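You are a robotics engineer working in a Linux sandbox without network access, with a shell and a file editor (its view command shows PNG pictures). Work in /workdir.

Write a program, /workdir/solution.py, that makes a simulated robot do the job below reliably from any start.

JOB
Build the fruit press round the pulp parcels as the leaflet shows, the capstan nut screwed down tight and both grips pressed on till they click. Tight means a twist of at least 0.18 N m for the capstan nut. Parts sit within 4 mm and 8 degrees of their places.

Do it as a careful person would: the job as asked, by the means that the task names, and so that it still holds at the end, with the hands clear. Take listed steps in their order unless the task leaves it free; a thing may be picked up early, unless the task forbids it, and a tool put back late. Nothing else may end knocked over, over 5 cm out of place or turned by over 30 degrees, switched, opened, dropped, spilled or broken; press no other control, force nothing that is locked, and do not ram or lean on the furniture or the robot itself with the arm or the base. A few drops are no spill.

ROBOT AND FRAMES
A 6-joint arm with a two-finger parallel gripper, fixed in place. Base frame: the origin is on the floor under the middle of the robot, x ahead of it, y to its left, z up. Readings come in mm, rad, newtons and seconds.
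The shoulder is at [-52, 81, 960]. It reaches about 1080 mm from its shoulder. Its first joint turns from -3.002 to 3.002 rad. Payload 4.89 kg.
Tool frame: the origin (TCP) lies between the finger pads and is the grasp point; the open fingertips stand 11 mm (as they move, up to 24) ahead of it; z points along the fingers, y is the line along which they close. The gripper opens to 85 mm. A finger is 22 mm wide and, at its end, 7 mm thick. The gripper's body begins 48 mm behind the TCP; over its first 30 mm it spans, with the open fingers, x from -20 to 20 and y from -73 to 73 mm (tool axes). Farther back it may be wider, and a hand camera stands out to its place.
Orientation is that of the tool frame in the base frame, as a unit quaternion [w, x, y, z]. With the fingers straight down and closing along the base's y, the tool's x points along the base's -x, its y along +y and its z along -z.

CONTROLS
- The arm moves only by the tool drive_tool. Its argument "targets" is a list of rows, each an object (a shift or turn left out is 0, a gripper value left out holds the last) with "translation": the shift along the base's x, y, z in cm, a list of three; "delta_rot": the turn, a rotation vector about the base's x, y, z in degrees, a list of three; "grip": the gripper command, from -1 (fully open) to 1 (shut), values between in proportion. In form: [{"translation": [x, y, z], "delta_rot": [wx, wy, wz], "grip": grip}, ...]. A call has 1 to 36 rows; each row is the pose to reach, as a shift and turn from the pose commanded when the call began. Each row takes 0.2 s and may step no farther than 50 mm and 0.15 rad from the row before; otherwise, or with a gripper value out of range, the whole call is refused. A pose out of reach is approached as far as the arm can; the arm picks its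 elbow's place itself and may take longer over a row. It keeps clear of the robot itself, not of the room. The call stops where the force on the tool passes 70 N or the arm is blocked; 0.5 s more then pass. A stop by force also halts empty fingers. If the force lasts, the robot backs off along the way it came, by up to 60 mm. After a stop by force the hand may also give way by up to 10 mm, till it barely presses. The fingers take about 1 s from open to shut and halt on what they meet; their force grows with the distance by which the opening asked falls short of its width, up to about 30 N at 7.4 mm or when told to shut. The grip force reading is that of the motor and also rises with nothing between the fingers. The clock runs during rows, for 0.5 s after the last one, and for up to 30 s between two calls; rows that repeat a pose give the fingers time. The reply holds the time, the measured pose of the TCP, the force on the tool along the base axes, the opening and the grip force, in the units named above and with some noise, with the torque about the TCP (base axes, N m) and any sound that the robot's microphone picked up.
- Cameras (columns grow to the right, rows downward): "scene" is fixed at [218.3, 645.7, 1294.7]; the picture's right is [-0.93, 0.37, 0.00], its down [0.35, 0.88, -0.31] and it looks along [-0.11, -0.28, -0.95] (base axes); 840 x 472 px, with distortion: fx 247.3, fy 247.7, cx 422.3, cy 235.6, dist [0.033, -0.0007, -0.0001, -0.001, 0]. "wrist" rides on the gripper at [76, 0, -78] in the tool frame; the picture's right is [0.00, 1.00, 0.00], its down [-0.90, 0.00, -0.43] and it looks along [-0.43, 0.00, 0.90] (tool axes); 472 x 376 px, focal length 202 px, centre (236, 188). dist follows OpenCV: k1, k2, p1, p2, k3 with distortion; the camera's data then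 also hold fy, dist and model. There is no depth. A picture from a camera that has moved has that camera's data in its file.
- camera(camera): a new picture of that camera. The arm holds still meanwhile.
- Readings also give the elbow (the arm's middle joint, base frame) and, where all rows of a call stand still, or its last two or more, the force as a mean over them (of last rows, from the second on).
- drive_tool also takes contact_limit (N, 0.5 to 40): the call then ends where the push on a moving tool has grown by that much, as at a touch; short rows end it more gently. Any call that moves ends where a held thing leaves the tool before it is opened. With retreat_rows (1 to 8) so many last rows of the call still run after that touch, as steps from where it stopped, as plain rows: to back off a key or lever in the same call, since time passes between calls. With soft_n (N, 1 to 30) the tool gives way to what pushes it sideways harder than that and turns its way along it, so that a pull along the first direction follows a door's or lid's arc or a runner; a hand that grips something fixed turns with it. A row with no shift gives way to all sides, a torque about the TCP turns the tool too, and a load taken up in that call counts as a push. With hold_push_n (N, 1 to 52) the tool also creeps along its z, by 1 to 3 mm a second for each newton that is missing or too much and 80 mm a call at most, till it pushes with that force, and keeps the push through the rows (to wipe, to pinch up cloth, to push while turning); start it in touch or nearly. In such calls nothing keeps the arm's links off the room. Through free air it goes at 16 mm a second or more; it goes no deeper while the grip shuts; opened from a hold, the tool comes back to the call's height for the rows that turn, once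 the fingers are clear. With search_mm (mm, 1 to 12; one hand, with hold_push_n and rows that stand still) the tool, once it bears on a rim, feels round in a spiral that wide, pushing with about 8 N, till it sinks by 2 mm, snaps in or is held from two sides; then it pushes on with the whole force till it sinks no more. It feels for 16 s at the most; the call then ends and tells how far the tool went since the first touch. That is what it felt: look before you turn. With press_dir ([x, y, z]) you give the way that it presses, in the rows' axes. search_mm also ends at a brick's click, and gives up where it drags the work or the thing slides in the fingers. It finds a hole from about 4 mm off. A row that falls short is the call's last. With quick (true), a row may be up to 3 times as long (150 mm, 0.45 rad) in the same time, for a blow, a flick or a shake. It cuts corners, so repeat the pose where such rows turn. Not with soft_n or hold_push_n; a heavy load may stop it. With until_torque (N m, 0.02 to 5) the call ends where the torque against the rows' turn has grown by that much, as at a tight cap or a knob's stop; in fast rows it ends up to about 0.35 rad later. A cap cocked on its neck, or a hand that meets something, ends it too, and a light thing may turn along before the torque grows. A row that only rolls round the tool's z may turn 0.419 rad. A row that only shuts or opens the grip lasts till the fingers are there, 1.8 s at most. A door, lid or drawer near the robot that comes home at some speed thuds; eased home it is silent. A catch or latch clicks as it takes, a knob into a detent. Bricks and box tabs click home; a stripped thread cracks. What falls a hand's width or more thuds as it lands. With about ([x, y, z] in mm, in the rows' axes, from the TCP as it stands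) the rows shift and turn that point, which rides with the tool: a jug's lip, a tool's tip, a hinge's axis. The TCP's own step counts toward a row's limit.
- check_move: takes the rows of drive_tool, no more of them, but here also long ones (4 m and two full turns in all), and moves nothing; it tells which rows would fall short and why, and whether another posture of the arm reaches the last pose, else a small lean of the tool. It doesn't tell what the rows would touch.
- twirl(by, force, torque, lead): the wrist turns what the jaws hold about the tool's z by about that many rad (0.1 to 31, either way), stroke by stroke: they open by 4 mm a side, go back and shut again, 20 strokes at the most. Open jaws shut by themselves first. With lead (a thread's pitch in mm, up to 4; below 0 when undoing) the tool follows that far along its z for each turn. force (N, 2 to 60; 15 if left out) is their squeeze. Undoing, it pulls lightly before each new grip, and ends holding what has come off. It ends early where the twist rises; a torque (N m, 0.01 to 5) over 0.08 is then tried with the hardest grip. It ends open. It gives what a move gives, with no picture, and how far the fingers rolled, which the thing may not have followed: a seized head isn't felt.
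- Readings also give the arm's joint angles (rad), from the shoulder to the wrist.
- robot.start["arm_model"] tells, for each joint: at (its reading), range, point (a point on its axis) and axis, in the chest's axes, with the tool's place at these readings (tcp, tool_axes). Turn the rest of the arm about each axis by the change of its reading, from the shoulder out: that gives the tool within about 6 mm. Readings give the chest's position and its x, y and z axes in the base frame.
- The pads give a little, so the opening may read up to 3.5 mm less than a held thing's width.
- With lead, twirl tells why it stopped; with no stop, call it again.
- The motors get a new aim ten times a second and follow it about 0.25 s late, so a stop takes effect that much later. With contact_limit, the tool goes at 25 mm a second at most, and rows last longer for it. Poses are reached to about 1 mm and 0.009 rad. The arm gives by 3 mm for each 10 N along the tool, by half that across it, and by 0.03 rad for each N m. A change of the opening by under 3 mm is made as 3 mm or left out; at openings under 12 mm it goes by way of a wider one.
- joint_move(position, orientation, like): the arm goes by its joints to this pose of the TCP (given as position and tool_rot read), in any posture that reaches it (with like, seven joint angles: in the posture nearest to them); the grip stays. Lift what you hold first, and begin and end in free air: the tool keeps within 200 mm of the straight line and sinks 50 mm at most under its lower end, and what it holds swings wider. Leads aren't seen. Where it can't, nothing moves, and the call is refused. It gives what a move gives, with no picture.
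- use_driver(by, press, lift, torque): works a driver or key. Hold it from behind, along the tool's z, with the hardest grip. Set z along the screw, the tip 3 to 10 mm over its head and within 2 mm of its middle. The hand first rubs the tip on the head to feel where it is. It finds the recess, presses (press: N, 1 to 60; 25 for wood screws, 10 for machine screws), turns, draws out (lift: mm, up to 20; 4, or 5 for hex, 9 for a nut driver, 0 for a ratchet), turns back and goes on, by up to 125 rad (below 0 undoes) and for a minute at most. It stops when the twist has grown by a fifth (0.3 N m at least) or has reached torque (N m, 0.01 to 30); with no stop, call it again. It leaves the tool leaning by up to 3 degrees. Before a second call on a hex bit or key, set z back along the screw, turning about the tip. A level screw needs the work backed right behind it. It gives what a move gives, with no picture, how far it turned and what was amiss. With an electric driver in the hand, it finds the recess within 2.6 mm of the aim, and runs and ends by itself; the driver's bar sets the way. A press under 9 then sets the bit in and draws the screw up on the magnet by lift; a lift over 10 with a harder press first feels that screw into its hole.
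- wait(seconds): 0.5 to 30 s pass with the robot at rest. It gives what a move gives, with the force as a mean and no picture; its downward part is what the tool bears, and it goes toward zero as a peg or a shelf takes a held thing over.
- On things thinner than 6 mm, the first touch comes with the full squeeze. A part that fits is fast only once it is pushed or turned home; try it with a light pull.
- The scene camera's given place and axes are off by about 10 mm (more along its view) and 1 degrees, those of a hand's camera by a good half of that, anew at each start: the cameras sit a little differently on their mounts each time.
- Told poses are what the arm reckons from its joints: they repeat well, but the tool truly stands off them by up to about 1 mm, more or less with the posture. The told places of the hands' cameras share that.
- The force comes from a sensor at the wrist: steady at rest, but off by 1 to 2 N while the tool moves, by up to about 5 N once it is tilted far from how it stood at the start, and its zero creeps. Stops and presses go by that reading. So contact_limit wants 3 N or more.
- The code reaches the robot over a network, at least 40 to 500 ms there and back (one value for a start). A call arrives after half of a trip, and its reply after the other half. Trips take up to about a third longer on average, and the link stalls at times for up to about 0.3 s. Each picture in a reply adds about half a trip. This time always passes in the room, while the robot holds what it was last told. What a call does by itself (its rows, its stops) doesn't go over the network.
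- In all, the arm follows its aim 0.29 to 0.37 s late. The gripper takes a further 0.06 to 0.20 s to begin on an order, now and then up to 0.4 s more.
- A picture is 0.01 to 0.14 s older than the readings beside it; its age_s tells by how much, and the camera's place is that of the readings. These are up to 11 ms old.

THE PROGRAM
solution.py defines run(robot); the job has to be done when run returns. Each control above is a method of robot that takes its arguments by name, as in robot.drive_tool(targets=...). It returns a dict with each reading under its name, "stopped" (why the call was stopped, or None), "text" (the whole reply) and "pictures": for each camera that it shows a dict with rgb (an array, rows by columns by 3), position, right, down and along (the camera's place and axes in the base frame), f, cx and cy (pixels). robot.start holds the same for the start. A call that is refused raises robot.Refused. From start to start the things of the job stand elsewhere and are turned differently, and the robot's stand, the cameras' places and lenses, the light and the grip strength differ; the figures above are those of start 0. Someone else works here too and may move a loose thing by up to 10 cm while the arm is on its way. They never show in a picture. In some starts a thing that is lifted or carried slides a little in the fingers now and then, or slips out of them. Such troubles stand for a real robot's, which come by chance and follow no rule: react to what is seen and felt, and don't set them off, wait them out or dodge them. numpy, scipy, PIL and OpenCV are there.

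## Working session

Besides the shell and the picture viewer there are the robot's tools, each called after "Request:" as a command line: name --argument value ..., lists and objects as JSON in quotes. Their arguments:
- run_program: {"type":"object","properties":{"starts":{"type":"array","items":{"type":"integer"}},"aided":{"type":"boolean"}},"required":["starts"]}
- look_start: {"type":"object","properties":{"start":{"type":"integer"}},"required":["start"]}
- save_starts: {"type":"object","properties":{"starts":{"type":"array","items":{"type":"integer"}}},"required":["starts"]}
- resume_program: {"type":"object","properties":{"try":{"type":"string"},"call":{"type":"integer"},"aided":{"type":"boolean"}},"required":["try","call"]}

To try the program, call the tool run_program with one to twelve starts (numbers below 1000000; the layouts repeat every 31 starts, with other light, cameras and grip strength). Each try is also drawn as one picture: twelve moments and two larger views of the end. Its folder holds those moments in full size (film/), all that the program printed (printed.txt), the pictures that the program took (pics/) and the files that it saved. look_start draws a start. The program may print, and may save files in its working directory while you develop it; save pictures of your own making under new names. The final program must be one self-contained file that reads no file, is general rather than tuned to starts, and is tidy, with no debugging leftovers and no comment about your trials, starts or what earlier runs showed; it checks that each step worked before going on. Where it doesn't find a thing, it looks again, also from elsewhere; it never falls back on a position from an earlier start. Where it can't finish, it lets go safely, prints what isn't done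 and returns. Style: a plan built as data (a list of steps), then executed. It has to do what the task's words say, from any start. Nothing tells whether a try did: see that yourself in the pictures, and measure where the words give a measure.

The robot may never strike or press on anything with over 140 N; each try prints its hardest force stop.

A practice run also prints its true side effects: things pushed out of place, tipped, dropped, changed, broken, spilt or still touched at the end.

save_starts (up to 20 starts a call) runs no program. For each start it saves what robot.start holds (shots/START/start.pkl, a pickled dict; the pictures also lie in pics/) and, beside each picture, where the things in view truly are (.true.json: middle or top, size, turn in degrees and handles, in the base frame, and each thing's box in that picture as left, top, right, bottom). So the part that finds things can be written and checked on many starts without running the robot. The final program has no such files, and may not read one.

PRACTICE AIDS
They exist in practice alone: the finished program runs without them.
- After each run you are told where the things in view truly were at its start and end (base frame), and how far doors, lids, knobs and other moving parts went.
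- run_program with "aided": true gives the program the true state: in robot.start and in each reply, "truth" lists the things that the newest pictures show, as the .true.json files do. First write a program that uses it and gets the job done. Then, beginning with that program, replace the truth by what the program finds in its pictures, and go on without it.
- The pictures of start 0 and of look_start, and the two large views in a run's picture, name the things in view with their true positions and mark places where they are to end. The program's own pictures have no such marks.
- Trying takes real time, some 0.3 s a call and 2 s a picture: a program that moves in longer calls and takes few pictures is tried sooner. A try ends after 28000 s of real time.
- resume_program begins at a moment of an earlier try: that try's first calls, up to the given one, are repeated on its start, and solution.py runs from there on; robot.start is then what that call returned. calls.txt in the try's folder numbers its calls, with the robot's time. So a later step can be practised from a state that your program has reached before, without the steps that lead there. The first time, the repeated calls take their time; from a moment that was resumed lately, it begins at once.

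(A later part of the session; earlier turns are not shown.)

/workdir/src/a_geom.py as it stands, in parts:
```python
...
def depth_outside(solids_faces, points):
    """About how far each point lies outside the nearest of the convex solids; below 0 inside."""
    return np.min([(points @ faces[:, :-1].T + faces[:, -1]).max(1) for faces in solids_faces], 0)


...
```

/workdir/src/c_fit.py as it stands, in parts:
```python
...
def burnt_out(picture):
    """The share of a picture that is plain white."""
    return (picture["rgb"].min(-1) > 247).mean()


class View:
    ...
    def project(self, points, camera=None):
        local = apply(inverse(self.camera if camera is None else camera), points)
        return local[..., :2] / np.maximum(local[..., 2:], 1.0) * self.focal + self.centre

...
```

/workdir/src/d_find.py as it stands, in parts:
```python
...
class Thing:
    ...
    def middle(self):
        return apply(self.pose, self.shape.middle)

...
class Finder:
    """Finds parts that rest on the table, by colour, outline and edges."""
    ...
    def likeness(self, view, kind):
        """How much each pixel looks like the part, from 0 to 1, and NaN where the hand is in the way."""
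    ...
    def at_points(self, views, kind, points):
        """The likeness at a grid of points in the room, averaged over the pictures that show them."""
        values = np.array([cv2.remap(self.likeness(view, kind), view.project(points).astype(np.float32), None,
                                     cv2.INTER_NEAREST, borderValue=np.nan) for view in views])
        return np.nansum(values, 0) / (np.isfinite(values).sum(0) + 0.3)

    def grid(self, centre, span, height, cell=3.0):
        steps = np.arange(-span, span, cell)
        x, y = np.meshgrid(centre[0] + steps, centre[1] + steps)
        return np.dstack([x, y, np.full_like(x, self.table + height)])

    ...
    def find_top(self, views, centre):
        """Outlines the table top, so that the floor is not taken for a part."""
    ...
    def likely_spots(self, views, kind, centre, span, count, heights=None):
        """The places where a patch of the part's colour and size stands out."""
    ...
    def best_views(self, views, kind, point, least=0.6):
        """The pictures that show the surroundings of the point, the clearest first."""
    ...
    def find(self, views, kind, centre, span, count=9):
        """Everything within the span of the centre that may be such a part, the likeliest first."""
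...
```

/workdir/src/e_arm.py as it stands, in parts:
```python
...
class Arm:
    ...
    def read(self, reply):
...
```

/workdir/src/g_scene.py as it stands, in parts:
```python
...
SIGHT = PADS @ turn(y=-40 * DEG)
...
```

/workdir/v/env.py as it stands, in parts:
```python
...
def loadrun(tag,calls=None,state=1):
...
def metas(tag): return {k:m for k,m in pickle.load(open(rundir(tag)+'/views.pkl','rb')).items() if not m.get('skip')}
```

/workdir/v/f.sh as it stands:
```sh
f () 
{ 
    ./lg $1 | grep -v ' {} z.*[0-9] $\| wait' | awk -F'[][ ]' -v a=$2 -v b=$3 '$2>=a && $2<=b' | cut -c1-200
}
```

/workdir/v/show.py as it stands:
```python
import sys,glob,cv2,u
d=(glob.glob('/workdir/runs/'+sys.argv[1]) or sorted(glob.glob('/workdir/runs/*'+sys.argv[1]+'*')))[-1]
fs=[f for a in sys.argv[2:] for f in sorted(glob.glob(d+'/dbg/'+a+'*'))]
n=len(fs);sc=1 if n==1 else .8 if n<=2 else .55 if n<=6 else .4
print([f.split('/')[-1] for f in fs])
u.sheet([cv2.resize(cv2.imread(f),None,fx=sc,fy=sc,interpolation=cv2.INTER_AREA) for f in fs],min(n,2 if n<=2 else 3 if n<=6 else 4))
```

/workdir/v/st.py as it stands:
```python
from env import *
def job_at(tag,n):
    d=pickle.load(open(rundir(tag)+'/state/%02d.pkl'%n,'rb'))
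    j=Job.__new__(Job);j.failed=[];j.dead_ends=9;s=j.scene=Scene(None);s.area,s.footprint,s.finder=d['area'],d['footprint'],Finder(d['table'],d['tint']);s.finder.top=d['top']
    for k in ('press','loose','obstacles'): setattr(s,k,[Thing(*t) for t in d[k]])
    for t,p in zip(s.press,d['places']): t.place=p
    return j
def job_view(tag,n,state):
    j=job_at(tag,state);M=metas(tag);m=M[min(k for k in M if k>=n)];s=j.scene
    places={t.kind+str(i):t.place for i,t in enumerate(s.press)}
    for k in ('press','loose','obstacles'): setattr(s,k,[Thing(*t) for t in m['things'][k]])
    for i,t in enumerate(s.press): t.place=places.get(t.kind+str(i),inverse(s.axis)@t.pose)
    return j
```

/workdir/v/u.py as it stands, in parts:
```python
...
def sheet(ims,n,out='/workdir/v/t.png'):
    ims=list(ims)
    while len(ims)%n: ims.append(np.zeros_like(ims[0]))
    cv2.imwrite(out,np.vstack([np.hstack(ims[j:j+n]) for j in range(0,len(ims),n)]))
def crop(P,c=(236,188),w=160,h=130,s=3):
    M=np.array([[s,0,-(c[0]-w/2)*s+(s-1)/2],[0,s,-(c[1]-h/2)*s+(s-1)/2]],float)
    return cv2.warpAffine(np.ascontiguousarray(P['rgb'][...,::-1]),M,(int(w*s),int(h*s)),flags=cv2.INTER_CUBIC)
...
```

```bash
cd /workdir; . v/f.sh; f 047_start241 703 760 | cut -c1-230; echo; f 047_start271 335 360 | cut -c1-230
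```

```text
[703 1749s] fallen grip score 1.02 lean 0 bottom 0.0 at [543. 459. 751.] up [-0. 1. 0.1] cpu 1
[703 1749s] seek grip -> None
[703 1749s] move grip lean 0 cost 6.1 tilt 28 cam high w 23 back [0. 0. 0.] -> press tilt 58 lean 86 at [543. 459. 751.] r 666 cpu 1.7
[705 1755s] recheck grip True [1.1 -0. 0.9] [0. -0.4 -0.] ag 0.71 at [543. 457. 751.]
[707 1760s] {cl: 6.0} z 770.1 F [-0.8, 0.5, -0.1] T [-0.06, -0.04, -0.03] op 38.1 0.0 
[709 1763s] {cl: 18.0} z 794.9 F [-0.5, 0.7, -1.3] T [-0.03, -0.05, -0.03] op 23.5 24.0 
[710 1763s] held grip True [0. -0.2 2.7] [0.1 -2. 0.1] ag 0.90 n 103 fits 1 op 23.5 Fz -1.3
[712 1772s] held grip True [-0.1 -0. 0.1] [0.6 0.1 0.1] ag 0.93 n 104 fits 2 op 23.5 Fz -1.4
[712 1772s] press [-0.7 -0.4 0.1 -0.3] ag 0.64 n 957 own [0.3 0.1 0.5]
[714 1777s] {cl: 6.0} z 995.0 F [0.0, 2.2, -0.2] T [-0.01, -0.03, -0.1] op 23.5 24.4 stopped in row 9: 
[715 1779s] {cl: 13.0} z 993.8 F [-0.4, 1.2, -1.3] T [0.02, -0.03, -0.07] op 23.5 24.0 stopped in row 6: 
[717 1780s] held grip True [-0.9 0. -0.7] [-0.1 -0. -0.3] ag 0.94 n 102 fits 2 op 23.5 Fz -1.3
[717 1780s] press [-0.1 -0. -0.1 0.1] ag 0.66 n 1036 own [0.2 0.1 0.8]
[719 1785s] {cl: 6.0} z 993.6 F [0.0, 1.9, 0.0] T [0.01, -0.07, -0.1] op 23.5 23.2 stopped in row 9: 
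[720 1792s] {'hold_push_n': 13.0, 'press_dir': [0, 0, -1], 'search_mm': 3} z 976.8 F [-0.6, 2.3, 0.1] T [-0.05, -0.14, -0.11] op 23.5 23.1 
[720 1792s] lowered grip [2.2 3.3 -1.4]
[725 1800s] press [0.3 0.4 0. 0.2] ag 0.65 n 3175 own [0.7 0.3 1.4]
[725 1800s] onpress grip ag 0.83 n 144 [-44.4 33.2 199.7] [0. 0. 171.4] moved [-0.1 -0.1 -0.8]
[728 1806s] {cl: 6.0} z 1006.7 F [0.3, 0.3, 1.4] T [-0.06, 0.06, 0.01] op 0.0 18.1 out of reach, approached as far as the arm can: row 6 (row 6: joint 3 at its end (1 is at the shoulder); short by 3.0
[730 1809s] ===== 15 second grip pressed on real 2058 cpu 167
[730 1809s] move grip lean 0 cost 1.9 tilt 28 cam high w 23 back [0. 0. 0.] -> press tilt 58 lean 86 at [321. 673. 751.] r 722 cpu 0.1
[733 1816s] recheck grip True [-0.2 -0.3 -0.3] [0. 0.3 0.] ag 0.71 at [321. 673. 751.]
[735 1821s] {cl: 6.0} z 773.1 F [-0.5, 0.9, 0.4] T [-0.14, 0.04, -0.02] op 39.2 0.0 
[737 1824s] {cl: 18.0} z 797.9 F [-2.0, 0.5, -0.1] T [-0.07, -0.17, -0.15] op 23.1 23.8 
[738 1824s] held grip True [1.7 -0.7 7.] [-5. -1.9 -3.6] ag 0.95 n 130 fits 33 op 23.1 Fz -0.1
[740 1832s] held grip True [-0. -0.1 0.2] [0.7 -0. 0.8] ag 0.95 n 103 fits 2 op 23.1 Fz -1.7
[740 1832s] press [0.1 0.8 -0.4 0.3] ag 0.73 n 2240 own [0.6 0.4 0.9]
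[742 1837s] {cl: 6.0} z 998.4 F [-0.4, 2.1, 0.1] T [-0.05, -0.01, -0.08] op 23.1 23.9 stopped in row 10: 
[743 1839s] {cl: 13.0} z 997.5 F [-0.3, 1.0, -0.7] T [-0.03, -0.03, -0.06] op 23.1 23.4 stopped in row 7: 
[745 1841s] held grip True [-0.5 -0. -0.2] [-0.2 -0.1 0.1] ag 0.98 n 101 fits 2 op 23.1 Fz -1.9
[745 1841s] press [-0. 0.2 0.2 0.] ag 0.72 n 2342 own [0.3 0.2 0.3]
[747 1847s] {cl: 6.0} z 984.4 F [0.6, 3.1, -0.1] T [-0.05, -0.03, -0.1] op 23.1 24.1 stopped in row 15: 
[747 1847s] lowered grip [0.3 -0. 1.5]
[752 1854s] press [-0.1 -0.6 -0.1 0.] ag 0.72 n 3198 own [0.5 0.5 0.4]
[752 1854s] onpress grip ag 0.76 n 182 [43.3 -33.3 201.3] [0. 0. 173.] moved [-0.2 -0.3 0.7]
[755 1861s] {cl: 6.0} z 1007.8 F [0.2, -0.6, 2.2] T [0.1, 0.05, -0.01] op 0.0 14.1 stopped in row 8: 
[756 1863s] {'hold_push_n': 14, 'press_dir': [0, 0, -1]} z 1007.5 F [0.2, -0.7, 13.4] T [0.06, 0.11, 0.0] op 0.0 14.4 
[757 1865s] {'hold_push_n': 22, 'press_dir': [0, 0, -1]} z 1006.4 F [-0.9, -0.5, 22.4] T [-0.07, 0.02, -0.01] op 0.0 14.2 
[759 1868s] ===== 16 check that the nut is still tight real 2144 cpu 170

[335 932s] {cl: 13.0} z 985.9 F [-0.8, 1.5, 1.5] T [-0.31, 0.07, -0.23] op 23.6 29.7 stopped in row 6: 
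[337 934s] held grip True [-1.2 -0. -0.4] [-0.2 -3.4 0.6] ag 0.81 n 134 fits 1 op 23.6 Fz 0.3
[337 934s] press [-0. 1. -0.2 -0.3] ag 0.41 n 762 own [0.2 0.3 0.5]
[339 938s] {cl: 6.0} z 986.3 F [-0.5, 1.9, 2.2] T [-0.31, 0.09, -0.18] op 23.6 30.2 stopped in row 7: 
[340 955s] {'hold_push_n': 13.0, 'press_dir': [0, 0, -1], 'search_mm': 3} z 979.5 F [-0.3, -0.6, 10.0] T [-0.2, 0.03, -0.16] op 23.6 29.5 
[341 958s] {cl: 13.0} z 966.7 F [-3.6, -2.7, 12.0] T [-0.2, 0.02, -0.2] op 22.0 30.0 
[341 958s] lowered grip [-2.2 0.8 -2.6]
[346 968s] press [-0.7 -1.1 0.7 0.4] ag 0.55 n 2883 own [0.5 0.5 1.6]
[346 968s] onpress grip ag 0.24 n 165 [41.1 -36.7 201.8] [0. 0. 124.] moved [0. 0. 0.]
[349 974s] {cl: 6.0} z 1014.0 F [0.5, -0.6, -0.7] T [0.08, 0.09, -0.01] op 0.0 15.8 stopped in row 3: 
[350 976s] {'hold_push_n': 14, 'press_dir': [0, 0, -1]} z 984.6 F [0.0, -0.5, 0.1] T [0.06, -0.02, -0.02] op 0.0 15.6 
[351 978s] {'hold_push_n': 22, 'press_dir': [0, 0, -1]} z 954.2 F [0.0, -0.3, 0.1] T [0.04, -0.01, 0.01] op 0.0 16.2 
[352 980s] {'hold_push_n': 31, 'press_dir': [0, 0, -1]} z 934.6 F [1.0, -0.3, 18.0] T [0.0, 0.22, -0.02] op 0.0 19.8 
[353 982s] {'hold_push_n': 41, 'press_dir': [0, 0, -1]} z 934.5 F [-2.3, -2.1, 40.9] T [-0.19, 0.45, 0.02] op 0.0 20.3 
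[354 984s] {'hold_push_n': 52, 'press_dir': [0, 0, -1]} z 934.4 F [-4.0, -3.5, 52.2] T [-0.24, 0.49, 0.05] op 0.0 20.2 
[355 987s] !!!!! Setback the grip did not click
[357 990s] recover -> None
[357 990s] ===== 14 first grip pressed on real 1348 cpu 80
```

```bash
cd /workdir; . v/f.sh; f 047_start271 322 335 | cut -c1-230; echo; f 047_start275 345 372 | cut -c1-230; cd v;  OMP_NUM_THREADS=1 python3 show.py 047_start271 330_held 332_held 332_press 337_held 346_on 365_fallen
```

```text
[322 901s] onpress nut ag 0.63 n 531 [-0.6 -0.2 191.4] [0. 0. 139.2] moved [0.1 -0.3 0.7]
[322 901s] press [0.1 -0. -0.2 -0.1] ag 0.54 n 3220 own [0.3 0.5 0.3]
[322 901s] onpress nut ag 0.63 n 531 [-0.7 -0.1 191.6] [0. 0. 139.3] moved [0. -0. 0.2]
[323 905s] ===== 14 first grip pressed on real 1192 cpu 78
[323 905s] move grip lean 0 cost 2.3 tilt 0 cam low w 23 back [0. 0. 0.] -> press tilt 86 lean 86 at [692. 361. 751.] r 728 cpu 0.2
[325 910s] recheck grip True [-0.5 -0.3 1.2] [0. 2.6 0.2] ag 0.61 at [694. 362. 751.]
[327 915s] {cl: 6.0} z 766.8 F [0.3, 0.1, 0.1] T [-0.01, 0.04, -0.01] op 38.8 0.0 
[329 918s] {cl: 18.0} z 791.8 F [-0.2, -0.1, -1.2] T [0.02, -0.02, -0.04] op 23.6 30.0 
[330 918s] held grip True [-1.6 0.1 2.1] [-0.7 -6.8 0.3] ag 0.73 n 135 fits 1 op 23.6 Fz -1.2
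[332 926s] held grip True [-0.1 0.1 0.1] [-0.5 -0. -0.4] ag 0.79 n 134 fits 2 op 23.6 Fz 1.4
[332 926s] press [0.2 0.1 -1.3 -0.] ag 0.40 n 709 own [0.2 0.4 0.4]
[334 930s] {cl: 6.0} z 986.9 F [-0.3, 2.4, 2.3] T [-0.33, 0.08, -0.22] op 23.6 29.8 stopped in row 7: 
[335 932s] {cl: 13.0} z 985.9 F [-0.8, 1.5, 1.5] T [-0.31, 0.07, -0.23] op 23.6 29.7 stopped in row 6: 

[345 935s] held grip True [0.3 0.2 0.6] [-1.1 -0. -1.] ag 0.79 n 100 fits 2 op 23.6 Fz -0.8
[347 943s] held grip True [-1.9 -0.1 2.2] [0.8 -0.5 -0.7] ag 0.90 n 103 fits 1 op 23.6 Fz 0.7
[347 943s] press [-0.2 -1. -0.6 -0.1] ag 0.45 n 769 own [0.4 0.3 0.3]
[349 948s] {cl: 6.0} z 992.3 F [-1.3, 2.0, 1.5] T [-0.1, -0.15, -0.28] op 23.6 28.8 stopped in row 10: 
[350 950s] {cl: 13.0} z 991.4 F [-0.9, 1.6, 1.0] T [-0.14, -0.06, -0.22] op 23.6 29.5 stopped in row 7: 
[352 951s] held grip True [-0.4 -0. -0.4] [-0.1 -0. -0.1] ag 0.90 n 103 fits 2 op 23.6 Fz 0.4
[352 951s] press [-0. 0. -0.1 0.1] ag 0.45 n 891 own [0.1 0.2 0.4]
[354 955s] {cl: 6.0} z 991.8 F [-0.8, 1.5, 1.5] T [-0.05, -0.15, -0.21] op 23.6 29.0 stopped in row 10: 
[355 972s] {'hold_push_n': 13.0, 'press_dir': [0, 0, -1], 'search_mm': 3} z 985.4 F [-2.0, 1.4, 7.4] T [-0.02, -0.21, -0.25] op 23.2 29.6 
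[356 975s] {cl: 13.0} z 972.2 F [-2.8, -0.7, 5.1] T [-0.06, -0.13, -0.19] op 22.8 29.2 
[356 975s] lowered grip [-0.9 -1.7 -6.]
[361 982s] press [0.5 0.2 0.4 -0.1] ag 0.50 n 2679 own [0.5 0.3 0.4]
[361 982s] onpress grip ag 0.23 n 162 [-42.8 34.7 202.5] [-0. -0. -175.4] moved [0. 0. 0.]
[364 987s] {cl: 6.0} z 1015.2 F [-0.2, -0.1, 1.2] T [0.02, -0.03, -0.01] op 0.0 18.9 stopped in row 4: 
[365 989s] {'hold_push_n': 14, 'press_dir': [0, 0, -1]} z 1014.9 F [-1.7, -0.8, 13.3] T [-0.16, 0.04, -0.03] op 0.0 19.1 
[366 991s] {'hold_push_n': 22, 'press_dir': [0, 0, -1]} z 1014.7 F [-3.8, -3.0, 22.5] T [-0.29, 0.12, -0.05] op 0.0 19.0 
[367 992s] {'hold_push_n': 31, 'press_dir': [0, 0, -1]} z 1014.3 F [-4.5, -3.3, 29.8] T [-0.32, 0.21, -0.05] op 0.0 19.5 
[368 994s] {'hold_push_n': 41, 'press_dir': [0, 0, -1]} z 1013.9 F [-6.3, -2.8, 40.1] T [-0.41, 0.31, -0.07] op 0.0 19.4 
[369 996s] {'hold_push_n': 52, 'press_dir': [0, 0, -1]} z 1013.7 F [-8.8, -4.3, 51.7] T [-0.56, 0.44, -0.09] op 0.0 19.1 
[370 997s] !!!!! Setback the grip did not click
[372 1000s] recover -> None
[372 1000s] ===== 14 first grip pressed on real 1375 cpu 142
['330_held.jpg', '332_held.jpg', '332_press.jpg', '337_held.jpg', '346_on.jpg', '365_fallen.jpg']
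```

View /workdir/v/t.png

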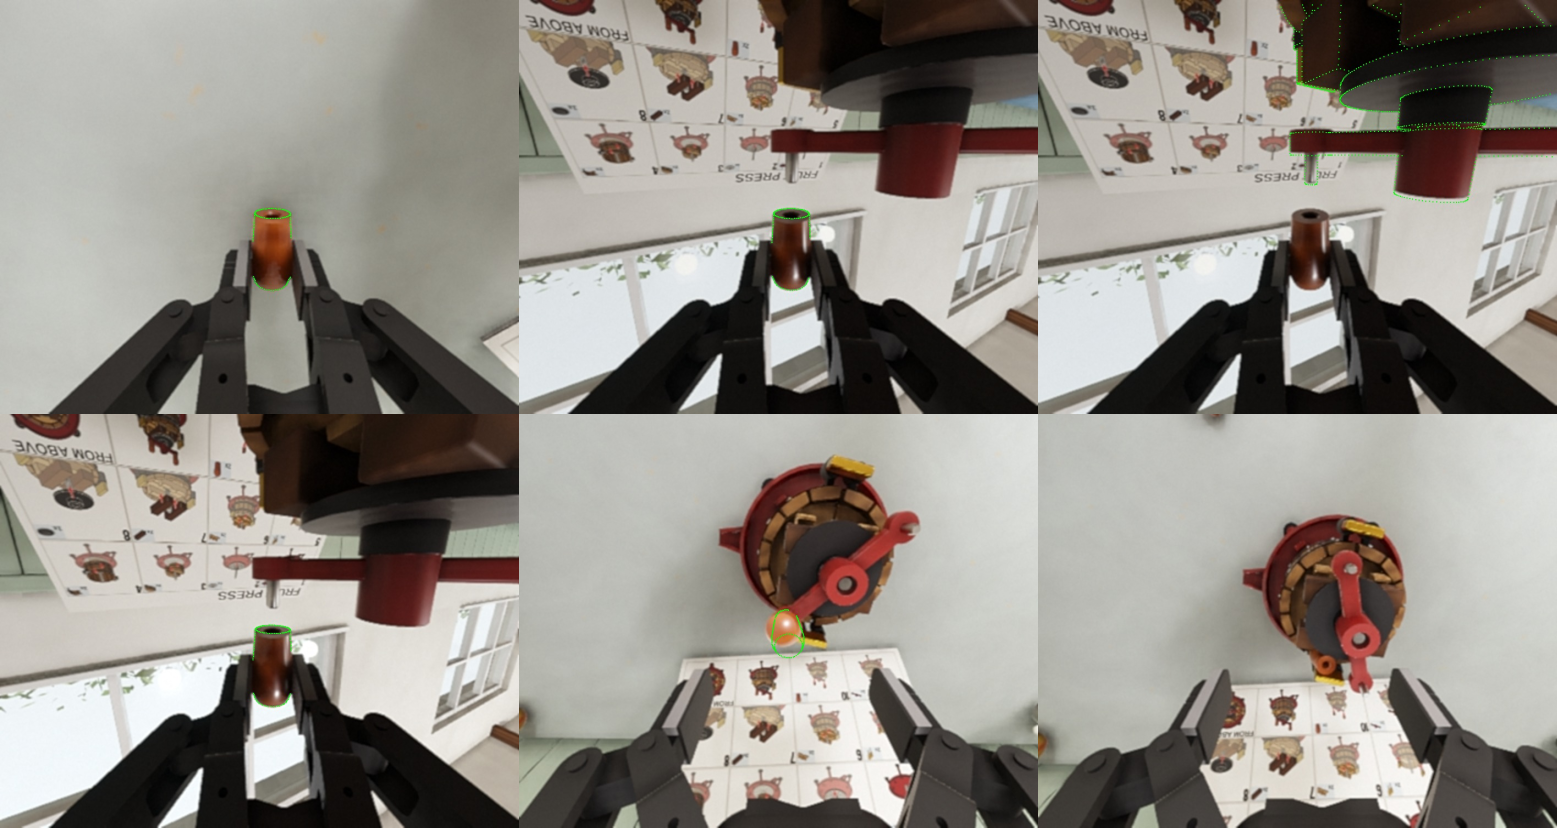

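```bash
cd /workdir; cat > v/stats5.py <<'E'
import re,glob,sys,collections,numpy as np
kind=sys.argv[1];tot=collections.Counter()
for f in sorted(sum([glob.glob('/workdir/runs/%s_*/log.txt'%t) for t in sys.argv[2:]],[])):
    tag=f.split('/')[-2];L=open(f).read().split('\n');i=0
    for i,l in enumerate(L):
        m=re.search(r'\[(\d+) .* move %s .*?tilt (\d+) cam (\w+).*-> press tilt (\d+)'%kind,l)
        if not m: continue
        seg=[]
        for k in L[i+1:]:
            seg.append(k)
            if ' lowered ' in k or '!!!!!' in k: break
        if '!!!!!' in seg[-1] and 'go into' not in seg[-1]: continue
        held=[re.search(r'True (\[.*?\]) (\[.*?\])',k) for k in seg if ' held ' in k and 'True' in k]
        n=sum(' press ' in k for k in seg);srch=sum('search_mm' in k for k in seg);firm=sum("13.0}" in k for k in seg)
        tot[m[2]+m[3],n>1]+=1
        if n>1 or 'all' in sys.argv: print(tag[:3],tag[9:],m[1],'tilt',m[2],m[3],m[4],'tries',n,'search',srch,re.sub(' +',' ',seg[-1].split('] ',1)[1]),'| held',re.sub(' +',' ',' '.join(h[1]+h[2] for h in held[:2])))
print(sorted(tot.items()))
E
python3 v/stats5.py grip 037 038 039 040 047; for k in staple board block half parcel disc plate nut; do echo $k; python3 v/stats5.py $k 037 040 047; done
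```

```text
037 101 301 tilt 28 high 58 tries 2 search 1 lowered grip [ 2.1 5.1 -4.9] | held [-1.7 -0.3 2.5][ 1.7 -2. 1.1] [-0.1 -0.1 0.2][-0.2 -0.1 0.7]
037 108 335 tilt 28 high 58 tries 2 search 1 lowered grip [ 2.9 2.2 -1.5] | held [0.4 0.2 0.7][-0.4 -0.1 -1.3] [-0.1 0. 0.2][-0.1 -0. -0.1]
037 118 298 tilt 0 low 86 tries 2 search 1 lowered grip [ 2.1 0.7 -0.4] | held [ 0.7 -0.3 0.7][ 0.7 0.2 -0.1] [-0.1 0.1 0. ][-0.3 -0.1 -0.1]
037 120 317 tilt 28 high 58 tries 2 search 1 lowered grip [ 0.7 5.3 -3.1] | held [-1.7 0.1 2.1][ 0.4 -2.6 -2. ] [-0.1 0. 0.1][-0.1 0. -0.1]
038 35 630 tilt 28 high 58 tries 2 search 1 lowered grip [1.5 0.6 1. ] | held [0.6 0. 0.7][-0.3 -0. 0.6] [-0.2 0. 0. ][ 0.4 -0.1 -0.3]
039 27 442 tilt 28 high 58 tries 2 search 0 lowered grip [0.4 0.2 1.5] | held [-0.4 0.1 -0.1][ 0.4 -0. -1. ] [-1.2 0. 2.3][-0.2 0.4 -0. ]
039 29 560 tilt 28 high 58 tries 5 search 2 lowered grip [ 4.7 4.5 -1.7] | held [-0. 0. 0.3][-0.4 -0.1 -0.2] [-1.5 -0.1 2.3][ 0.5 -0.5 0.1]
039 29 643 tilt 0 low 86 tries 2 search 1 lowered grip [10.5 2.8 -0.1] | held [0. 0.1 0.2][-0.3 0.2 -0.5] [-0.2 -0.1 0.2][1.3 0. 0.3]
039 44 509 tilt 28 high 58 tries 2 search 1 lowered grip [-1.3 -1.4 -0.9] | held [-1. 0.2 -0.5][-1.4 -0. 0.2] [-1.7 -0. 3. ][ 0.1 -1.7 -0.6]
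039 44 590 tilt 28 high 58 tries 2 search 1 lowered grip [-1.2 -1.8 0. ] | held [-0.4 0.1 -0. ][ 0.1 -0.1 -1.2] [-1.2 0.1 2.4][-0.5 -1.9 0.1]
039 44 632 tilt 0 low 86 tries 2 search 1 lowered grip [ 3.8 -1.3 -2.9] | held [-0.8 -0.1 0. ][ 0.6 -8. -0.2] [-0. 0.1 0.2][-0.1 -0.1 -0.2]
040 148 318 tilt 0 low 86 tries 2 search 0 lowered grip [0.5 1. 1.7] | held [-7.5 -0.1 6.4][ 0.1 0.7 -1.3] [-0.3 -0. 2.9][-1.2 -3.7 0.8]
040 154 387 tilt 0 low 86 tries 2 search 1 lowered grip [7.6 2.7 0.7] | held [-0. -0. 0.3][ 1.7 0.2 -0.1] [-0.1 0. 0.2][2. 0.2 0.3]
047 241 389 tilt 28 high 58 tries 2 search 0 lowered grip [1.2 0.7 1.5] | held [ 0. -0.2 3.1][ 1.7 -2. -0.5] [-0. 0. 0.1][0.3 0. 0.1]
047 241 703 tilt 28 high 58 tries 2 search 1 lowered grip [ 2.2 3.3 -1.4] | held [ 0. -0.2 2.7][ 0.1 -2. 0.1] [-0.1 -0. 0.1][0.6 0.1 0.1]
047 241 730 tilt 28 high 58 tries 2 search 0 lowered grip [ 0.3 -0. 1.5] | held [ 1.7 -0.7 7. ][-5. -1.9 -3.6] [-0. -0.1 0.2][ 0.7 -0. 0.8]
047 271 323 tilt 0 low 86 tries 2 search 1 lowered grip [-2.2 0.8 -2.6] | held [-1.6 0.1 2.1][-0.7 -6.8 0.3] [-0.1 0.1 0.1][-0.5 -0. -0.4]
047 275 338 tilt 28 high 58 tries 2 search 1 lowered grip [-0.9 -1.7 -6. ] | held [0.3 0.2 0.6][-1.1 -0. -1. ] [-1.9 -0.1 2.2][ 0.8 -0.5 -0.7]
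047 275 462 tilt 0 low 86 tries 2 search 0 lowered grip [0.2 0.1 1.4] | held [-0.2 0.3 -0.1][0.1 0.1 0.1] [-0.1 -0. 0.2][ 0.1 0.1 -0. ]
[(('0low', False), 53), (('0low', True), 7), (('24low', False), 1), (('28high', False), 8), (('28high', True), 12), (('28low', False), 16), (('51high', False), 1)]
staple
[(('0low', False), 5), (('14low', False), 62), (('5high', False), 1)]
board
047 271 161 tilt 28 low 28 tries 2 search 1 lowered board [ 1.6 3.7 -1.3] | held [ 0.1 -0.2 0.5][-0.7 0. 0.4] [ 0.1 -0.1 0.3][0.5 0.3 0.1]
[(('28high', False), 10), (('28low', False), 25), (('28low', True), 1), (('38high', False), 1), (('38low', False), 31)]
block
[(('0low', False), 9), (('14high', False), 1), (('14low', False), 53), (('28low', False), 4), (('46low', False), 1)]
half
037 105 128 tilt 38 low 38 tries 2 search 1 lowered half [ 0.3 -0. -0.4] | held [-0.8 -0.3 -0.7][-1.8 -0.2 -0.9] [ 0. -0. -0.][-0.2 0. 0.2]
040 132 124 tilt 38 low 38 tries 2 search 0 lowered half [ 0.7 1. -0.5] | held [-0.1 -0.1 0.1][1.7 0.2 0.4] [ 0. -0. -0.][ 0.1 -0. -0.1]
040 148 123 tilt 38 low 38 tries 2 search 0 lowered half [0.2 1. 0.9] | held [-0.2 -0.1 -0.5][ 0.3 -0.1 -0.5] [ 0. -0. 0.][-0.1 0. -0.1]
040 154 193 tilt 38 low 38 tries 2 search 0 lowered half [-1.5 0.2 0.4] | held [-0.3 0.3 -1.1][-0.9 -0.4 0.2] [0.1 0.1 0. ][ 0.5 -0.2 0.3]
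047 270 154 tilt 38 low 38 tries 2 search 0 lowered half [0.9 1. 1.4] | held [ 0.1 -0.5 -0.4][ 0.2 0.1 -0.5] [ 0.4 0. -0.9][-0.4 -0.1 -0.2]
[(('38high', False), 1), (('38low', False), 64), (('38low', True), 5)]
parcel
[(('14high', False), 42), (('28high', False), 1), (('28low', False), 30)]
disc
[(('46low', False), 35), (('55high', False), 1)]
plate
[(('0low', False), 24), (('14low', False), 6), (('28low', False), 2), (('38low', False), 2)]
nut
[(('0low', False), 34)]
```

```bash
cd /workdir
cat > v/stats6.py <<'E'
from env import *
import re,collections
tot=collections.defaultdict(list)
for f in sorted(sum([glob.glob('/workdir/runs/%s_*/log.txt'%t) for t in sys.argv[1:]],[])):
    tag=f.split('/')[-2];L=open(f).read().split('\n');M=metas(tag)
    for i,l in enumerate(L):
        m=re.search(r'\[(\d+) .* move grip .*-> press tilt (\d+)',l)
        if not m: continue
        seg=[]
        for k in L[i+1:]:
            seg.append(k)
            if ' lowered ' in k or '!!!!!' in k: break
        if '!!!!!' in seg[-1]: continue
        P=[int(k[1:].split()[0]) for k in seg if '] press ' in k];c=max(n for n in M if n<=P[0]);T=M[c]['tool']
        el=np.degrees(np.arcsin(-(T@SIGHT)[2,2]))
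        tot[int(round(el/10)*10)].append(len(P)>1)
for k in sorted(tot): print('sight below level by',k,'misses',sum(tot[k]),'of',len(tot[k]))
E
cd v; OMP_NUM_THREADS=1 python3 stats6.py 037 038 039 040 047; grep stock ../runs/047_start298/log.txt | cut -c1-400
```

```text
sight below level by -40 misses 5 of 59
sight below level by -30 misses 2 of 2
sight below level by -10 misses 12 of 20
sight below level by 20 misses 0 of 1
sight below level by 70 misses 0 of 17
[54 106s] pan [ 508.5 -604.2  739.3] [ 0.   0.  39.7] mount [ 3.1 -3.5 -6. ] [0.6 0.5 0.4] stock parcel 1.10 disc 1.09 board 1.07 grip 1.07 half 0.97 half 0.96 parcel 0.96 grip 0.63 leaflet 0.37 cpu 30
```

```bash
cd /workdir/v; cat > t40.py <<'E'
from st import *
tag='047_start298';M=metas(tag);V,st=loadrun(tag,[n for n in M if n<70]);F=Finder(st['table'],st['tint']);F.top=st['top'];print(st['tint'])
p=np.array([136,-850,770.]);ims=[]
vs=[v for v in V.values() if v.meta['things'] and v.meta['things']['press']]
for v in F.best_views(vs,'rack',p)[:5]:
    c=v.project(p);im=u.crop(dict(rgb=v.rgb),c,90,90,3);like=np.nan_to_num(F.likeness(v,'rack'));ims.append(np.vstack([im,u.crop(dict(rgb=np.dstack([like*255]*3).astype('u1')),c,90,90,3)]))
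    q=c.astype(int);print(burnt_out(dict(rgb=v.rgb)).round(2),v.rgb[q[1],q[0]],v.maps['colour'][q[1],q[0]].round(2))
u.sheet(ims,5)
print(F.likely_spots(vs,'rack',st['press'][0][1][:3,3],700,9).round())
print([(t.score,t.middle.round()) for t in F.find(vs,'rack',st['press'][0][1][:3,3],700)])
print('top',depth_outside([F.top],p[None,:2]))
E
OMP_NUM_THREADS=1 python3 t40.py
```

```text
[0.015 0.015]
0.0 [201 157 108] [ 0.23  0.35 -0.03]
0.0 [201 153  94] [ 0.25  0.46 -0.06]
0.0 [195 148  94] [ 0.25  0.42 -0.05]
0.0 [224 184 134] [0.18 0.29 0.02]
0.0 [255 222 117] [0.12 0.61 0.15]
[[ 301. -599.  772.]
 [ 625. -437.  772.]
 [ 715. -536.  772.]
 [ 784. -128.  772.]
 [ 871. -344.  772.]
 [ 835. -584.  772.]
 [ 757. -659.  772.]
 [ 895. -725.  772.]
 [ 691. -734.  772.]]
[]
top [258.99876754]
```

View /workdir/v/t.png

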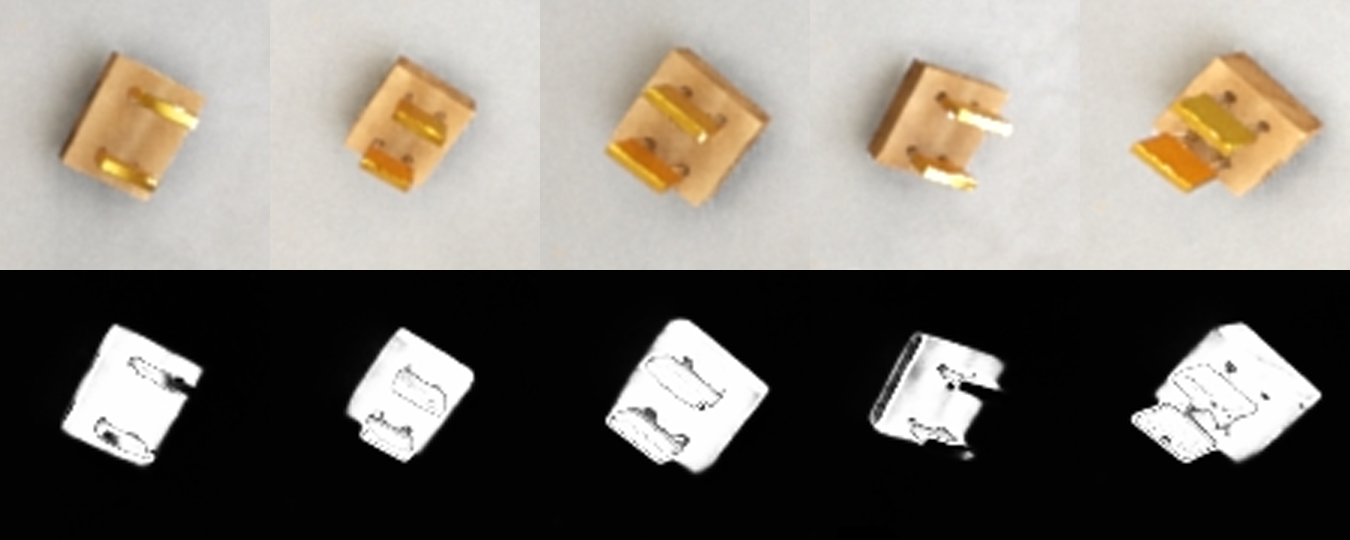

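```bash
cd /workdir/v; cat > t41.py <<'E'
from st import *
ims=[]
for tag in sys.argv[1:]:
    M=metas(tag);V,st=loadrun(tag,[n for n in M if n<70]);F=Finder(st['table'],st['tint'])
    vs=[v for v in V.values() if v.meta['things'] and v.meta['things']['press']][:10];c=st['press'][0][1][:3,3]
    P=F.grid(c,900,0,6.);like=F.at_points(vs,'table',P);F.find_top(vs,c)
    im=np.dstack([like*200]*3).astype('u1');im[like>.6,1]=255
    for top,col in ((st['top'],(255,0,0)),(F.top,(0,0,255))):
        d=depth_outside([top],P[...,:2].reshape(-1,2)).reshape(like.shape);im[np.abs(d)<4]=col
    ims.append(cv2.resize(im,None,fx=1.25,fy=1.25))
u.sheet(ims,4)
E
OMP_NUM_THREADS=1 python3 t41.py 047_start298 040_start143 047_start288 047_start270 047_start241 047_start213 040_start158 047_start271
```

```text
(no output)
```

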